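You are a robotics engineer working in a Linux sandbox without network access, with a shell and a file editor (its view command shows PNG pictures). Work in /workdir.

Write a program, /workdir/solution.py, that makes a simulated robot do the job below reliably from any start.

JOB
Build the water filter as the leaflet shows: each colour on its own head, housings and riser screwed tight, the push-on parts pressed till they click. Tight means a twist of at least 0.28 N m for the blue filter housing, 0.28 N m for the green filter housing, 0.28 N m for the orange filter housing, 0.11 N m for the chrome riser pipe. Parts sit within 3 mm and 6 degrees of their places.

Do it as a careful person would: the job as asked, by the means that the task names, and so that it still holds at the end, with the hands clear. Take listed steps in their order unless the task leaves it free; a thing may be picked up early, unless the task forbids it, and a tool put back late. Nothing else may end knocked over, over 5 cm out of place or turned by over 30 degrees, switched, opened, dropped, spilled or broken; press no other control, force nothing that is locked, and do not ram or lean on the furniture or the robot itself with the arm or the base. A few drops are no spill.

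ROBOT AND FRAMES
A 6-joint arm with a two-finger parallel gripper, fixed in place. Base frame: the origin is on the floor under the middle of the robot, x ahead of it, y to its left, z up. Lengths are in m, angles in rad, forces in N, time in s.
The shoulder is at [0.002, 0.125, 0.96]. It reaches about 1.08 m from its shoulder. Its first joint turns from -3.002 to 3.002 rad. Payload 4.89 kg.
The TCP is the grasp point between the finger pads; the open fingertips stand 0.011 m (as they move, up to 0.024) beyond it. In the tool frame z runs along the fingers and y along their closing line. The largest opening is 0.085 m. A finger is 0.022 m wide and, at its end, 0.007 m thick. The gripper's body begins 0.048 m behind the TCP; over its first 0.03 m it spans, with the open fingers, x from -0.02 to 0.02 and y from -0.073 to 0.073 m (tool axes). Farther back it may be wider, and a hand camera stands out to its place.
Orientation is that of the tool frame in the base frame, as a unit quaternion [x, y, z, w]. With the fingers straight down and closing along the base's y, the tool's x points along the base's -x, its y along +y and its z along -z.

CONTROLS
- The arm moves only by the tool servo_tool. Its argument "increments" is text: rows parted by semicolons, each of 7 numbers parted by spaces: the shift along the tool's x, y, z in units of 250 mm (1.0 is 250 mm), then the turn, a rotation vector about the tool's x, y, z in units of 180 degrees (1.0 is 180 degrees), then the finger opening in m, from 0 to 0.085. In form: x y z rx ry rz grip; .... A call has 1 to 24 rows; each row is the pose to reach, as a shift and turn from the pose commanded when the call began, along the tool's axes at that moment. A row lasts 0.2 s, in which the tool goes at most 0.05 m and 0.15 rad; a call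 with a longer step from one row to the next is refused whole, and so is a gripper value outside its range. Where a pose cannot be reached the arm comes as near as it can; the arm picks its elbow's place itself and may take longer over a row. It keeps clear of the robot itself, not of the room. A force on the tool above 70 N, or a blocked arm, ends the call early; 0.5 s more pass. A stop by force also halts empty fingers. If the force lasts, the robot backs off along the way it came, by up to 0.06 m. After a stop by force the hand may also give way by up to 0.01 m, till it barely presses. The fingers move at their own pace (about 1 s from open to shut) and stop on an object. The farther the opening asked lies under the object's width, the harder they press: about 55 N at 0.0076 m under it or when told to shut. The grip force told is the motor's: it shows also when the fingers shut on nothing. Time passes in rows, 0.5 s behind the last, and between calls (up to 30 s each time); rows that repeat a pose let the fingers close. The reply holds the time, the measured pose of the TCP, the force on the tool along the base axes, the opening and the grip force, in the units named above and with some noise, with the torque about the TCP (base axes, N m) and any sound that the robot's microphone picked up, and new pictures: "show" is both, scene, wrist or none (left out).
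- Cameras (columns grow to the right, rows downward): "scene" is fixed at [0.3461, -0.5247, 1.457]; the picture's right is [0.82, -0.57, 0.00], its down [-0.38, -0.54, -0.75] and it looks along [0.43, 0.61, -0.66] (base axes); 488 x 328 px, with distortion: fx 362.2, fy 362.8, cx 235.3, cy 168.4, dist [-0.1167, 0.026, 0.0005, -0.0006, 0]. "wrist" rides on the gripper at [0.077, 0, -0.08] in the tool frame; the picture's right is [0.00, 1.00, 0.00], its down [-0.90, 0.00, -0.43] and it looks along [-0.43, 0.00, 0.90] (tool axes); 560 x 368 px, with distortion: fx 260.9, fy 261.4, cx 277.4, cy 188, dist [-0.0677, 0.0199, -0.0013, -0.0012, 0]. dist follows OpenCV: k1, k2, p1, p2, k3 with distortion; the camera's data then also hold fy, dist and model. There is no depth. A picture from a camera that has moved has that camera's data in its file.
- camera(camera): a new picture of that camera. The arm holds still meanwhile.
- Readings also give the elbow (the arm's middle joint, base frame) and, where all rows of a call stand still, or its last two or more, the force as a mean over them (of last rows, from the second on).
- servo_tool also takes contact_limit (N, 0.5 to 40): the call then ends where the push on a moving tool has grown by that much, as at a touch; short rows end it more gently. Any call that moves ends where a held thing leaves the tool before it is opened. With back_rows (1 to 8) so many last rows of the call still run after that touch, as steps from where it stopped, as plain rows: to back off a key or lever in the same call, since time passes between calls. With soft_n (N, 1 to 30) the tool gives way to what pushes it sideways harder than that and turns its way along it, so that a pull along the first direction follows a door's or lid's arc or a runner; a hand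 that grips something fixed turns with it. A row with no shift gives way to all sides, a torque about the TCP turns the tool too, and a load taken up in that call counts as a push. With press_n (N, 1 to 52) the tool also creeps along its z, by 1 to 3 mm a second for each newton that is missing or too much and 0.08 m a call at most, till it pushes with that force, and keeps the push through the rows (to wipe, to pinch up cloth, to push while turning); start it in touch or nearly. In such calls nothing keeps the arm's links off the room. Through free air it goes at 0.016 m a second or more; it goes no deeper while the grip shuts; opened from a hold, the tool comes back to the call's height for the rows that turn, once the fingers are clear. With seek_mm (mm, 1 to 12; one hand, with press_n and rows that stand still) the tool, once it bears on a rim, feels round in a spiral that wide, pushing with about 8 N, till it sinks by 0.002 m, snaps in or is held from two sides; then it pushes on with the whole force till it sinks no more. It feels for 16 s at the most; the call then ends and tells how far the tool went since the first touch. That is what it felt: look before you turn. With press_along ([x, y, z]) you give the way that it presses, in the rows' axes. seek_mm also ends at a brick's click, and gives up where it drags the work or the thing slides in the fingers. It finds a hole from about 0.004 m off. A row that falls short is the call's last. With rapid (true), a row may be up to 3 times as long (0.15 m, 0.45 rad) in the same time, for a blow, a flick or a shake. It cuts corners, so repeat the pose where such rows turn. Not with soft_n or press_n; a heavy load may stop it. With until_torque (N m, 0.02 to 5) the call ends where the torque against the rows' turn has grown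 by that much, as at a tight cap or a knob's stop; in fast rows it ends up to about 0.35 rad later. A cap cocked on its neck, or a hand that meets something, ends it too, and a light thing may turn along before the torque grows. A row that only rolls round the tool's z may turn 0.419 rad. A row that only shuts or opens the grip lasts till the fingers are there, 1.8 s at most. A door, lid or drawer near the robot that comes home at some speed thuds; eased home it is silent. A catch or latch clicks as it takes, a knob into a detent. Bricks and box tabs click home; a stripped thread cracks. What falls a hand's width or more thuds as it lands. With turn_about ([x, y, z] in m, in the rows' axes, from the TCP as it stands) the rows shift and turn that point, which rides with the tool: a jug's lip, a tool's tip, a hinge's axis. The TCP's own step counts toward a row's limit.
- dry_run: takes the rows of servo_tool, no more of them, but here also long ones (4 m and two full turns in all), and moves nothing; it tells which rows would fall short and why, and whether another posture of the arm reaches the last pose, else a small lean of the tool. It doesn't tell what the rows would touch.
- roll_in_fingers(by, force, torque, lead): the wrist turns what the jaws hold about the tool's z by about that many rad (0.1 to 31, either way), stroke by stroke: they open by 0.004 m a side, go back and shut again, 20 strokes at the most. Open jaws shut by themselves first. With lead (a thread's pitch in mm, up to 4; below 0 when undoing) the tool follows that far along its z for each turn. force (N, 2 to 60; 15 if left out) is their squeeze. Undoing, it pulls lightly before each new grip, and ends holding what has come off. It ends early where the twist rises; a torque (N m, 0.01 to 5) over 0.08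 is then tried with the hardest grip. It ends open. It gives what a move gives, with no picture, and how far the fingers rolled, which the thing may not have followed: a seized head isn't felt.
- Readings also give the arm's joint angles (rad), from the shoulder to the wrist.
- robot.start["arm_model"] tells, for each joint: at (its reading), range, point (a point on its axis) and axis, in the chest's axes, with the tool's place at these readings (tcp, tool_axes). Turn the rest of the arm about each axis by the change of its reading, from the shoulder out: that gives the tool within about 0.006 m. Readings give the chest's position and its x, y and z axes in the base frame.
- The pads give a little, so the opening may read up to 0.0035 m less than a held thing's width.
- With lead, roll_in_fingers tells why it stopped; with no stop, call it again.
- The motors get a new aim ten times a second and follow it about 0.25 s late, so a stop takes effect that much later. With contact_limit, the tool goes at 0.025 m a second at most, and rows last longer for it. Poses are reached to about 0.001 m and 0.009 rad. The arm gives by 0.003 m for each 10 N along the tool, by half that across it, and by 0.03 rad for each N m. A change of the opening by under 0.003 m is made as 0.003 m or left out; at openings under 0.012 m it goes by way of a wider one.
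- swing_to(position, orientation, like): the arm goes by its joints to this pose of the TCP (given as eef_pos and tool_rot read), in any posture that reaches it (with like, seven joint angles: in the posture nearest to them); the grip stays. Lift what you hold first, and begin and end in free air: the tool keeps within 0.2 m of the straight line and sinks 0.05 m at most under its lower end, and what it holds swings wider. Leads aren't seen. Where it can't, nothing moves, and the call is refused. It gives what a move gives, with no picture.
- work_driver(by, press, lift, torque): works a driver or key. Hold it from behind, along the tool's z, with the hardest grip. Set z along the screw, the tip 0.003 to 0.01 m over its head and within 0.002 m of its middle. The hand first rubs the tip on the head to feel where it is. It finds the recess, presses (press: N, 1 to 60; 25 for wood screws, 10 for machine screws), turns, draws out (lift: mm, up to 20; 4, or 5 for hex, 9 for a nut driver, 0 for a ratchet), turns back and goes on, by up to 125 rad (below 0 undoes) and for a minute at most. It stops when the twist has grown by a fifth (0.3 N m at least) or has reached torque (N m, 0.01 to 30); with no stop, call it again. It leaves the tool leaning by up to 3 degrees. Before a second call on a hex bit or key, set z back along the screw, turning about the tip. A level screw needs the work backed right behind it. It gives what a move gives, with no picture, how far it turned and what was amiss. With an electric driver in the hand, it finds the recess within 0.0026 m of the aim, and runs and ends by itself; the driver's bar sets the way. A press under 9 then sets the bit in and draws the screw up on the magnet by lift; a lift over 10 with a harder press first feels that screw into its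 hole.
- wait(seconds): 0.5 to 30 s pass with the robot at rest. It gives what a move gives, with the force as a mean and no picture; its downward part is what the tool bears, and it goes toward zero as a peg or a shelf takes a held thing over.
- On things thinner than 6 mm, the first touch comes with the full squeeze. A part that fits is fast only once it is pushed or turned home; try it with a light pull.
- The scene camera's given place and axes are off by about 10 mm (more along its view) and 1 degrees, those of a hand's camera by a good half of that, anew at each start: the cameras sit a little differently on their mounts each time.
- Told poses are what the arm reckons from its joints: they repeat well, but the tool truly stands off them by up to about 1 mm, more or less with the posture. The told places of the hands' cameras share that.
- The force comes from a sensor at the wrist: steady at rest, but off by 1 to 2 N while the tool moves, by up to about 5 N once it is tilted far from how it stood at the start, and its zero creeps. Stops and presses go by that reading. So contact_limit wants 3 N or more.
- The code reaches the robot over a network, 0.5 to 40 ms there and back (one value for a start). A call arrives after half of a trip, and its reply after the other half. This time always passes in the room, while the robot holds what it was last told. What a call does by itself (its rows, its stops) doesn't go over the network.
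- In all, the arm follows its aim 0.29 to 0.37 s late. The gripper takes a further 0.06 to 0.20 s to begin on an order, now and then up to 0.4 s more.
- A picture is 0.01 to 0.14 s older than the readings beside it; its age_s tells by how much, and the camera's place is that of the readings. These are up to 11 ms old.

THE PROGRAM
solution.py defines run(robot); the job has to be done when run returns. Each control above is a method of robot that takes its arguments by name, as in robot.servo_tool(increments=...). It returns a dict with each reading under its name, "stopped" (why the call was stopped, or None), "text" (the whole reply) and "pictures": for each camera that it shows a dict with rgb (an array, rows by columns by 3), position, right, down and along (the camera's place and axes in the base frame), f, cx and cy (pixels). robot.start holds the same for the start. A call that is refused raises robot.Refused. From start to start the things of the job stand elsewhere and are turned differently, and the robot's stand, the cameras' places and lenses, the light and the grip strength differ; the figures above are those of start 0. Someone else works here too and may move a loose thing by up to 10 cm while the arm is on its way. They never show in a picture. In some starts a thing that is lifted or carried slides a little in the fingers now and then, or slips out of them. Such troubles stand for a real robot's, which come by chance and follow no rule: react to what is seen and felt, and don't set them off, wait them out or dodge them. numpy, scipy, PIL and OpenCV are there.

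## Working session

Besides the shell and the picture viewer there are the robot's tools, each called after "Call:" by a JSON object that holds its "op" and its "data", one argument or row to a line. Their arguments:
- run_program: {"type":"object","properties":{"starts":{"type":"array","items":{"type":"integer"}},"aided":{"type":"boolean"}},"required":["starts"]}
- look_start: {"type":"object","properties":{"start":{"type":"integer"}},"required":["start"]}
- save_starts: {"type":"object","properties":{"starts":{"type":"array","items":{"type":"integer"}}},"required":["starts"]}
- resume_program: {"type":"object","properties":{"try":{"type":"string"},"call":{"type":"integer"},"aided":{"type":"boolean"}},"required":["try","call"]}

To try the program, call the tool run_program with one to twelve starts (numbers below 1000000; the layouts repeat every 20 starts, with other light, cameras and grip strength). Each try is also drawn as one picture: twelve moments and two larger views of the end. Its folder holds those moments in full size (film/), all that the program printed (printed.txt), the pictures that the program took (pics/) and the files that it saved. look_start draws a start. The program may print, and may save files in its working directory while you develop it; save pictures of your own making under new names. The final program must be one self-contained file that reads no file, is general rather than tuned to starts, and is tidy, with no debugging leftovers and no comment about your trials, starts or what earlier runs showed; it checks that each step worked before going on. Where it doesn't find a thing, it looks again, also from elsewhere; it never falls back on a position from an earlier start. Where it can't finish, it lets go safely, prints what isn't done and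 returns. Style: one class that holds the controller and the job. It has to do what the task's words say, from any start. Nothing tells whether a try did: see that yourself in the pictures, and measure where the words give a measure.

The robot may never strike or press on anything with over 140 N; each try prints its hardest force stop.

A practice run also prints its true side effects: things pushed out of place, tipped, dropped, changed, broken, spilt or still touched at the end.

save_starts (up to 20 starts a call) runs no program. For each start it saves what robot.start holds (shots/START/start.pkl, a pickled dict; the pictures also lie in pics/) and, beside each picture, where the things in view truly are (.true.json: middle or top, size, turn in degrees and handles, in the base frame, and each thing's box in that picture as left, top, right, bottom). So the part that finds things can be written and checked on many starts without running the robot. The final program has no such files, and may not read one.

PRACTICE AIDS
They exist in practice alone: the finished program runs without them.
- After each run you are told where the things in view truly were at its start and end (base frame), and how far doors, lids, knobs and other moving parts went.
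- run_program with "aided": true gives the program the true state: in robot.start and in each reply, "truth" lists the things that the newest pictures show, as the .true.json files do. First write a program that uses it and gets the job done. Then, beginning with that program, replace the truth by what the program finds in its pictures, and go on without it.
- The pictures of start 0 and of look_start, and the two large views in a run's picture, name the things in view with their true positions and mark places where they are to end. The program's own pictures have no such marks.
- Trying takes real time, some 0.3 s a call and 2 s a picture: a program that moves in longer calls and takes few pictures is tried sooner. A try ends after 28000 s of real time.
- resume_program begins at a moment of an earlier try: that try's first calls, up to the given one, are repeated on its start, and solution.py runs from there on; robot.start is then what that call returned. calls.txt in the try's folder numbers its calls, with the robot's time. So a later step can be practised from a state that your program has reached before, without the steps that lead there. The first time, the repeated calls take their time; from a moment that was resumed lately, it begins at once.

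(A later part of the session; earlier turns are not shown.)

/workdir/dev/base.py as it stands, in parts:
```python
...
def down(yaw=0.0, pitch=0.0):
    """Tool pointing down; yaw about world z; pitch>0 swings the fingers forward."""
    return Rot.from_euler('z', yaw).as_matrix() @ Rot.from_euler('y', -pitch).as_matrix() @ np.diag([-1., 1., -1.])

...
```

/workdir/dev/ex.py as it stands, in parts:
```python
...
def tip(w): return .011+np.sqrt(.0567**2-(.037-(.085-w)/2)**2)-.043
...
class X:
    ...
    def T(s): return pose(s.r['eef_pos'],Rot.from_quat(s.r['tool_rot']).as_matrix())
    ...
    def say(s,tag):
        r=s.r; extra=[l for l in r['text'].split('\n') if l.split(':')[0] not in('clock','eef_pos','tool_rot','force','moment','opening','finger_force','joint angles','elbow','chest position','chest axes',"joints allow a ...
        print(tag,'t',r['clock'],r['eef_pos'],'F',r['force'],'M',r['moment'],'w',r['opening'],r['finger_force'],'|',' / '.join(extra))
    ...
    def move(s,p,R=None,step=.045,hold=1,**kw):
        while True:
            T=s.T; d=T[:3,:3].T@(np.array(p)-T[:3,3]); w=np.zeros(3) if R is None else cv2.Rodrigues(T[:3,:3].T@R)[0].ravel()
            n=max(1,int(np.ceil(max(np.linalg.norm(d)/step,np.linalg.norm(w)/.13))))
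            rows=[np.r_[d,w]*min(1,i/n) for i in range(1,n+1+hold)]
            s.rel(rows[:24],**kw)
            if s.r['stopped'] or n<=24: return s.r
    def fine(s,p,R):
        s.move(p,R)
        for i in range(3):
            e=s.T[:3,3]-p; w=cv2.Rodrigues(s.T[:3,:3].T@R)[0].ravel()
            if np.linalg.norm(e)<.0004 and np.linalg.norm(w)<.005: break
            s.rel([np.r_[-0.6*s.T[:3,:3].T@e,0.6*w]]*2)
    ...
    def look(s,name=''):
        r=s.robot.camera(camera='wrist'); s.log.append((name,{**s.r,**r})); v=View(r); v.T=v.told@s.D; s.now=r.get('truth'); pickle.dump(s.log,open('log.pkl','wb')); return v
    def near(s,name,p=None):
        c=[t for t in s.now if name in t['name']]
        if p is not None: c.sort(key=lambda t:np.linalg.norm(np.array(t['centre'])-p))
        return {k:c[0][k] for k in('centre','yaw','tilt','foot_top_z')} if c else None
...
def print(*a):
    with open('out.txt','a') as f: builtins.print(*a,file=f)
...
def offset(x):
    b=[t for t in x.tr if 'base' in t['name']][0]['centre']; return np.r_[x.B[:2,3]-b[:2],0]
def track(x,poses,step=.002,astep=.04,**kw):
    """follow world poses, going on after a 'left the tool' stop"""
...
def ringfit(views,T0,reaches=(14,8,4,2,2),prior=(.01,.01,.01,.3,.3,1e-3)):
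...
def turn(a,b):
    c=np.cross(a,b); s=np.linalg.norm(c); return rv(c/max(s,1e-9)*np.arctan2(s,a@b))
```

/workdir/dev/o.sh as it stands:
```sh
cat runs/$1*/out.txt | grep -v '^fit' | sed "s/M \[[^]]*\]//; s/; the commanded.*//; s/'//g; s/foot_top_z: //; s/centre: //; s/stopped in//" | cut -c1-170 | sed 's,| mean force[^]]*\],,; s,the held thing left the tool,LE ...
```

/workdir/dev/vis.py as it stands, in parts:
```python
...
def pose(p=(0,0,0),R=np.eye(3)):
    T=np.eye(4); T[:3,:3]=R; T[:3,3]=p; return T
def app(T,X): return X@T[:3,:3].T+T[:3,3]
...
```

View /workdir/v/a.png

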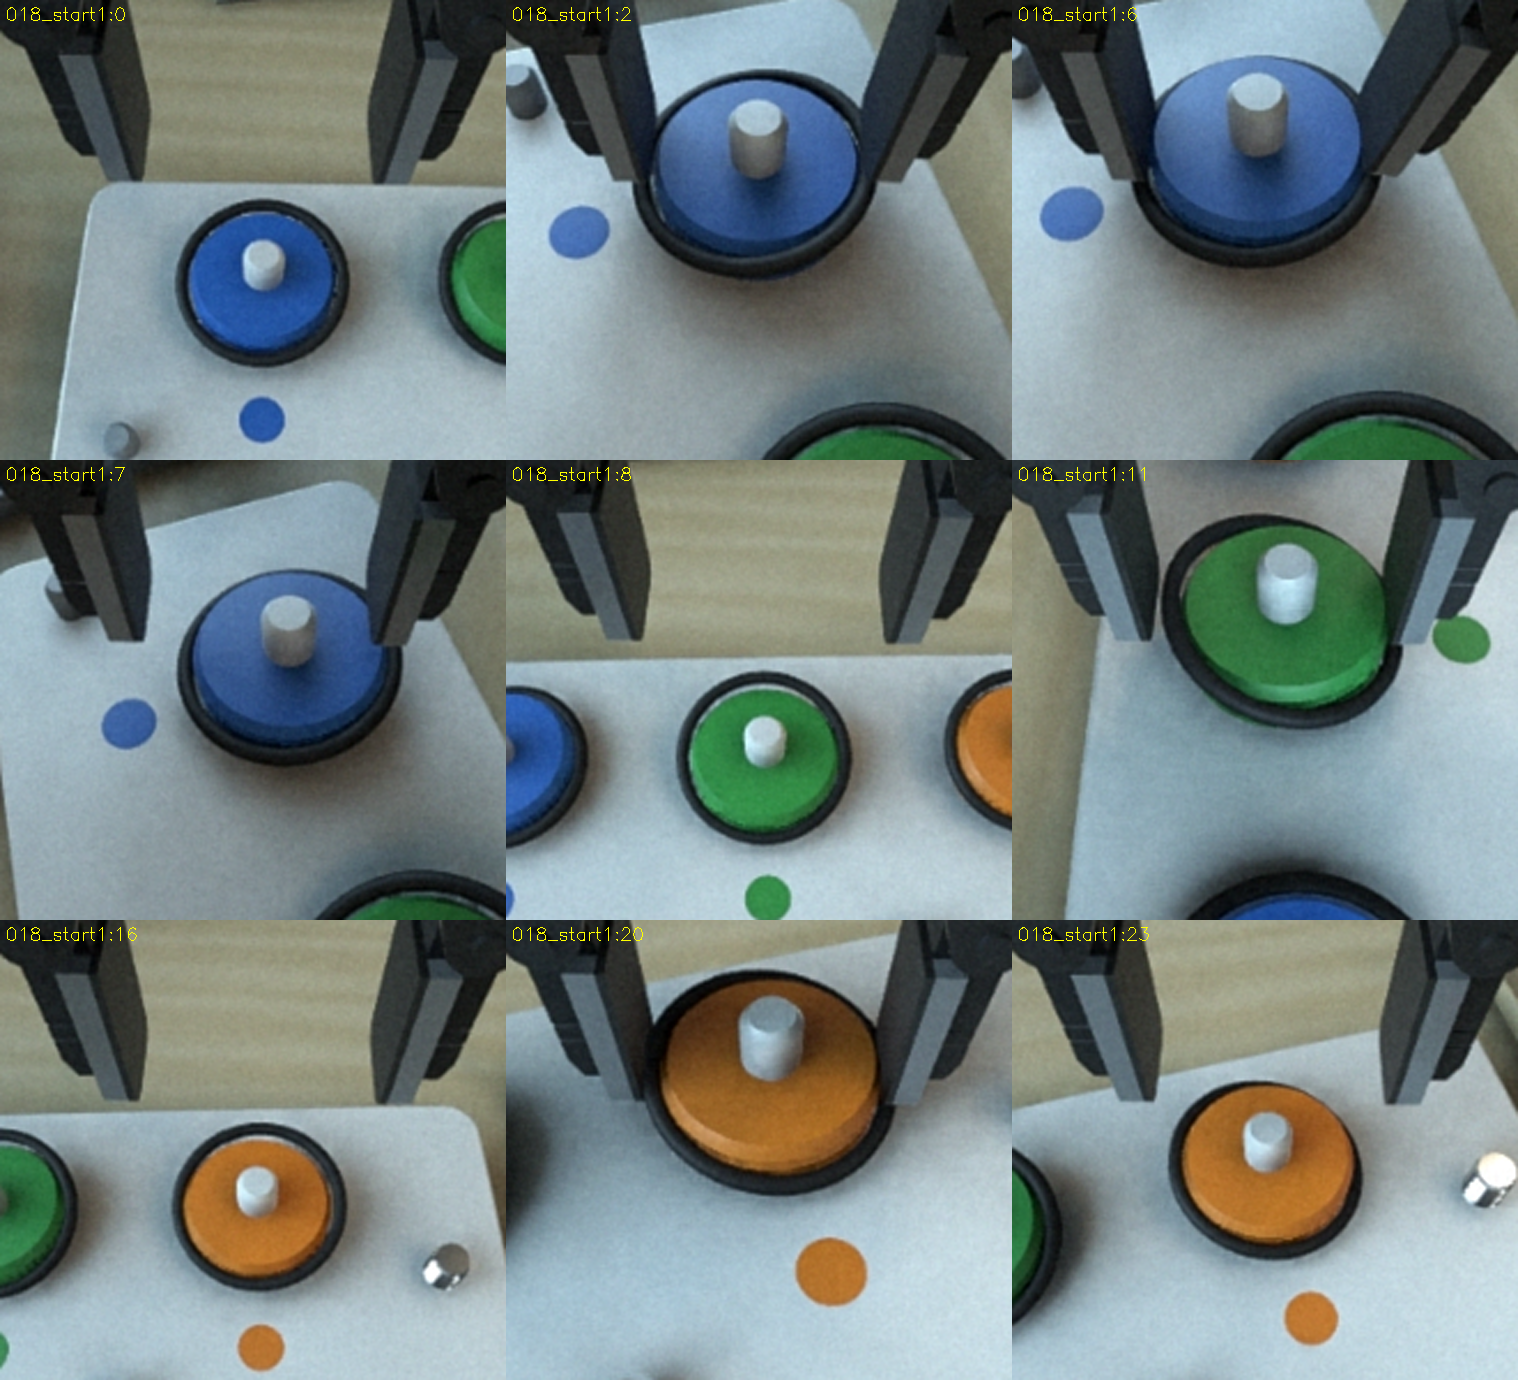

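```bash
cd /workdir
cat > solution.py <<'E'
import sys; sys.path.insert(0,'/workdir/dev')
from ex import *
def run(robot):
    x=X(robot,1); off=offset(x)
    def st(tag,p): x.say(tag); v=x.look(tag); t=x.near('ring',p); print('      ',np.array(t['centre'])+off,t['tilt']); return v
    for k in range(3):
        G=app(x.B,np.array([(-.092,-.009,.074)[k],.016,0])); x.grip=.064
        x.move([*x.T[:2,3],.86]); x.move([*G[:2],.85],down()); v=st('see',G); P=ringfit([v],pose(G+.011*Z))
        yaw=np.arctan2(P[1,2],P[0,2]); yaw=(yaw+np.pi/2)%np.pi-np.pi/2
        R=down(yaw); L=turn(P[:3,2],Z); R0=L.T@R; t=(tip(.054)-.003)
        g=P[:3,3]-t*R0[:,2]; x.fine(g+.02*Z,R0); x.fine(g,R0); x.g(.05,3); st('grip',G)
        H=np.linalg.inv(pose(P[:3,3],L.T))@x.T
        track(x,[pose([*G[:2],P[2,3]])@H]); st('level',G)
        for h in (.008,.005,.003,.002):
            x.move((pose(G+h*Z)@H)[:3,3],R,contact_limit=15); st('h %.1f %.1f'%(h*1000,1000*(x.T[2,3]-G[2]-tip(.054))),G)
            if x.r['stopped']: break
        x.g(.064,2); x.move([*G[:2],.84]); v=st('see',G); ringfit([v],pose(G+.002*Z))
E
```

```text
(no output)
```

Call:
{"op": "resume_program", "data": {
  "try": "017_start1",
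  "call": 109,
  "aided": true
}}

```text
start 1: the program ran to its end; ended at 192 s after 73 calls; force stops 0; side effects: none; picture: runs/019_start1/film.png
truly, at the start (base frame, m): water filter base middle [0.68, 0.15, 0.759], turned -90.0 degrees; black sealing ring middle [0.575, -0.083, 0.75], turned -89.0 degrees; black sealing ring middle [0.576, -0.159, 0.75], turned -89.0 degrees; black sealing ring middle [0.577, -0.235, 0.75], turned -89.0 degrees; sediment cartridge middle [0.576, 0.272, 0.747], turned -121.0 degrees; blue filter housing middle [0.692, 0.489, 0.793], turned -81.0 degrees; red vent cap middle [0.569, 0.028, 0.737], turned -151.0 degrees; carbon cartridge middle [0.577, 0.548, 0.775], turned -81.0 degrees; green filter housing middle [0.704, 0.411, 0.793], turned -81.0 degrees; red vent cap middle [0.648, -0.13, 0.744], turned -89.0 degrees; mineral cartridge middle [0.589, 0.473, 0.775], turned -81.0 degrees; orange filter housing middle [0.68, 0.567, 0.793], turned -81.0 degrees; red vent cap middle [0.648, -0.182, 0.744], turned -89.0 degrees; chrome riser pipe middle [0.735, -0.087, 0.801], turned -89.0 degrees; chrome swivel spout middle [0.679, -0.107, 0.745], turned 126.0 degrees; grey inlet elbow middle [0.768, -0.235, 0.745], turned -44.0 degrees
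truly, at the end (base frame, m): water filter base middle [0.68, 0.15, 0.759], turned -90.0 degrees; black sealing ring middle [0.696, 0.242, 0.765], turned -93.0 degrees; black sealing ring middle [0.696, 0.159, 0.764], turned -91.0 degrees; black sealing ring middle [0.696, 0.076, 0.773], turned -91.0 degrees; sediment cartridge middle [0.576, 0.272, 0.747], turned -121.0 degrees; blue filter housing middle [0.692, 0.489, 0.793], turned -81.0 degrees; red vent cap middle [0.569, 0.028, 0.737], turned -151.0 degrees; carbon cartridge middle [0.577, 0.548, 0.775], turned -81.0 degrees; green filter housing middle [0.704, 0.411, 0.793], turned -81.0 degrees; red vent cap middle [0.648, -0.13, 0.744], turned -89.0 degrees; mineral cartridge middle [0.589, 0.473, 0.775], turned -81.0 degrees; orange filter housing middle [0.68, 0.567, 0.793], turned -81.0 degrees; chrome riser pipe middle [0.735, -0.086, 0.801], turned -89.0 degrees; chrome swivel spout middle [0.679, -0.107, 0.746], turned 126.0 degrees; grey inlet elbow middle [0.768, -0.235, 0.745], turned -44.0 degrees; black flow knob middle [0.678, -0.227, 0.747], turned 149.0 degrees
```

```bash
cd /workdir; sh dev/o.sh 019 | sed 's/\[0\.[0-9]*, [^]]*\] F/F/'
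```

```text
see F [-0.4, -0.6, -0.1] w 0.0639 0.1 | [0.6944 0.2431 0.774 ] 9 ringfit [694.7 243.6 773.5] [-0.14 0.046 0.989] tilt 8.5 inl 1.00
grip F [-1.2, -3.4, 0.7] w 0.0529 10.2 [0.6944 0.2431 0.774 ] 9
level F [0.1, -3.2, 0.5] w 0.0529 10.1 | [0.6954 0.2431 0.775 ] 3
h 8.0 8.1 F [-0.4, -1.7, 6.9] w 0.0529 10.7 | [0.6954 0.2431 0.773 ] 3
h 5.0 2.4 F [-0.1, -0.1, 7.3] w 0.0529 10.6 | [0.6954 0.2431 0.768 ] 3
h 3.0 0.2 F [0.0, -1.4, 7.9] w 0.0529 10.6 | [0.6954 0.2431 0.766 ] 2
h 2.0 0.1 F [2.4, -0.5, 9.7] w 0.0529 10.2 | [0.6954 0.2431 0.765 ] 3
see F [-0.4, 0.0, 0.0] w 0.0644 0.2 | [0.6954 0.2431 0.765 ] 3 ringfit [695.3 243.3 767.5] [-0.09 -0.011 0.996] tilt 5.2 inl 0.62
see F [-0.2, 0.2, 0.1] w 0.0644 0.2 | [0.6954 0.1601 0.773 ] 15 ringfit [695.2 160.7 773. ] [-0.237 0.027 0.971] tilt 13.8 inl 1.00
grip F [-1.4, -3.2, 0.4] w 0.0541 17.6 [0.6944 0.1601 0.773 ] 14
level F [-2.9, -3.4, 0.1] w 0.0541 17.5 | [0.6944 0.1601 0.773 ] 13
h 8.0 8.7 F [-5.6, -0.9, 8.2] w 0.0541 17.9 | [0.6944 0.1601 0.773 ] 12
h 5.0 4.8 F [-3.7, -1.8, 10.3] w 0.0541 17.7 | [0.6954 0.1601 0.769 ] 9
h 3.0 0.7 F [-1.2, 0.1, 11.2] w 0.0541 16.9 | [0.6954 0.1601 0.765 ] 2
h 2.0 -0.1 F [-1.4, 0.6, 13.4] w 0.0541 16.8 | [0.6954 0.1601 0.764 ] 0
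see F [-0.3, -0.3, -0.8] w 0.0639 0.0 | [0.6954 0.1601 0.764 ] 0 ringfit [695.3 160.1 767. ] [-0.059 0.015 0.998] tilt 3.5 inl 0.59
see F [-0.2, 0.1, -0.1] w 0.0639 0.0 | [0.6954 0.0761 0.774 ] 8 ringfit [695.1 76.9 774.5] [-0.124 0.034 0.992] tilt 7.4 inl 1.00
grip F [-0.1, -0.2, 0.5] w 0.0529 9.5 [0.6944 0.0771 0.774 ] 8
level F [-1.7, -3.5, -0.2] w 0.0529 9.7 | [0.6944 0.0771 0.774 ] 6
h 8.0 9.3 F [-7.6, -2.2, 10.7] w 0.0529 9.3 | [0.6944 0.0771 0.774 ] 6
h 5.0 2.3 F [-1.3, -3.8, 11.6] w 0.0524 10.6 | [0.6944 0.0771 0.774 ] 6
h 3.0 0.2 F [0.8, -4.3, 13.5] w 0.0529 10.9 | [0.6954 0.0771 0.773 ] 8
h 2.0 0.2 F [2.4, -7.9, 14.7] w 0.0529 11.3 | [0.6954 0.0771 0.773 ] 8
see F [0.2, 0.0, -0.2] w 0.0639 0.1 | [0.6954 0.0771 0.773 ] 8 ringfit [695. 77.7 773.2] [-0.125 -0.007 0.992] tilt 7.2 inl 1.00
```

```bash
cd /workdir; ls dev runs; cat dev/base.py
```

```text
dev:
__pycache__
base.py
cal0.pkl
cal1.pkl
cal2.pkl
cal3.pkl
cal4.pkl
cal5.pkl
cal6.pkl
cal7.pkl
cal8.pkl
cal9.pkl
ex.py
o.sh
sheet.py
t1.py
t2.py
t3.py
t4.py
t5.py
vis.py
vw.py
which.py
z.py

runs:
002_start2
003_start2
004_start2
005_start0
005_start1
005_start2
005_start3
005_start4
005_start5
005_start6
005_start7
005_start8
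005_start9
006_start0
007_start0
008_start1
009_start0
009_start1
009_start2
009_start3
010_start2
010_start3
011_start3
012_start0
012_start1
013_start3
014_start0
014_start1
015_start0
015_start1
015_start2
016_start0
016_start1
016_start2
016_start3
017_start0
017_start1
018_start1
019_start1
import numpy as np, cv2, pickle, os, time
from scipy.spatial.transform import Rotation as Rot

def down(yaw=0.0, pitch=0.0):
    """Tool pointing down; yaw about world z; pitch>0 swings the fingers forward."""
    return Rot.from_euler('z', yaw).as_matrix() @ Rot.from_euler('y', -pitch).as_matrix() @ np.diag([-1., 1., -1.])

class Arm:
    def __init__(self, robot):
        self.robot = robot
        self.r = robot.start
        self.p = np.array(self.r['eef_pos']); self.R = Rot.from_quat(self.r['tool_rot']).as_matrix()
        self.grip = min(0.085,self.r['opening'])
        self.log=[]
    def meas(self):
        return np.array(self.r['eef_pos']), Rot.from_quat(self.r['tool_rot']).as_matrix()
    def rows(self, poses, **kw):
        txt=[]
        for p,R,g in poses:
            d=self.R.T@(p-self.p)/0.25; w=Rot.from_matrix(self.R.T@R).as_rotvec()/np.pi
            txt.append(' '.join('%.6f'%v for v in [*d,*w,g]))
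        self.r=self.robot.servo_tool(increments='; '.join(txt), **kw)
        if self.r['stopped'] or 'press_n' in kw or 'soft_n' in kw:
            self.p,self.R=self.meas()
        else:
            self.p,self.R=np.array(poses[-1][0]),poses[-1][1]
        self.grip=poses[-1][2]
        return self.r
    def move(self, p, R=None, grip=None, step=0.045, astep=0.13, hold=0, **kw):
        p=np.array(p,float); R=self.R if R is None else R; g=self.grip if grip is None else grip
        p0,R0=self.p.copy(),self.R.copy()
        w=Rot.from_matrix(R0.T@R).as_rotvec()
        n=max(1,int(np.ceil(max(np.linalg.norm(p-p0)/step,np.linalg.norm(w)/astep))))
        poses=[(p0+(p-p0)*i/n,R0@Rot.from_rotvec(w*i/n).as_matrix(),g) for i in range(1,n+1)]+[(p,R,g)]*hold
        while poses:
            r=self.rows(poses[:24],**kw); poses=poses[24:]
            if r['stopped']: print('STOP',r['stopped']); break
        return r
    def shot(self,cam='wrist',name=None):
        r=self.robot.camera(camera=cam)
        self.log.append((name,r))
        return r

class Kin:
    def __init__(self,start):
        m=start['arm_model']; use=[i for i,r in enumerate(m['range']) if r[1]>r[0]]
        self.use=use; o=np.array(start['chest position'])
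        self.q0=np.array(m['at'])[use]; self.lim=np.array(m['range'])[use]
        self.pt=np.array(m['point'])[use]+o; ax=np.array(m['axis'])[use]; self.ax=ax/np.linalg.norm(ax,axis=1)[:,None]
        self.tcp=np.array(m['tcp'])+o; self.axes=Rot.from_quat(start['tool_rot']).as_matrix()
    def fk(self,q):
        R=np.eye(3); t=np.zeros(3); pts=[];axs=[]
        for a,p,d in zip(self.ax,self.pt,q-self.q0):
            pts.append(R@p+t); axs.append(R@a)
            S=cv2.Rodrigues(a*d)[0]
            t=t+R@(p-S@p); R=R@S
        return R@self.tcp+t,R@self.axes,np.array(pts),np.array(axs)
    def ik(self,p,R,q):
        q=q.copy()
        for i in range(40):
            p1,R1,pts,axs=self.fk(q)
            e=np.r_[p-p1,0.3*cv2.Rodrigues(R@R1.T)[0].ravel()]
            if np.linalg.norm(e)<1e-4: break
            J=np.vstack([np.cross(axs,p1-pts).T,0.3*axs.T])
            d=np.linalg.solve(J.T@J+1e-4*np.eye(6),J.T@e)
            q+=d*min(1,0.4/np.abs(d).max())
        else: return None
        if (q<self.lim[:,0]+0.05).any() or (q>self.lim[:,1]-0.05).any() or q[2]<0.25: return None
        return q
```

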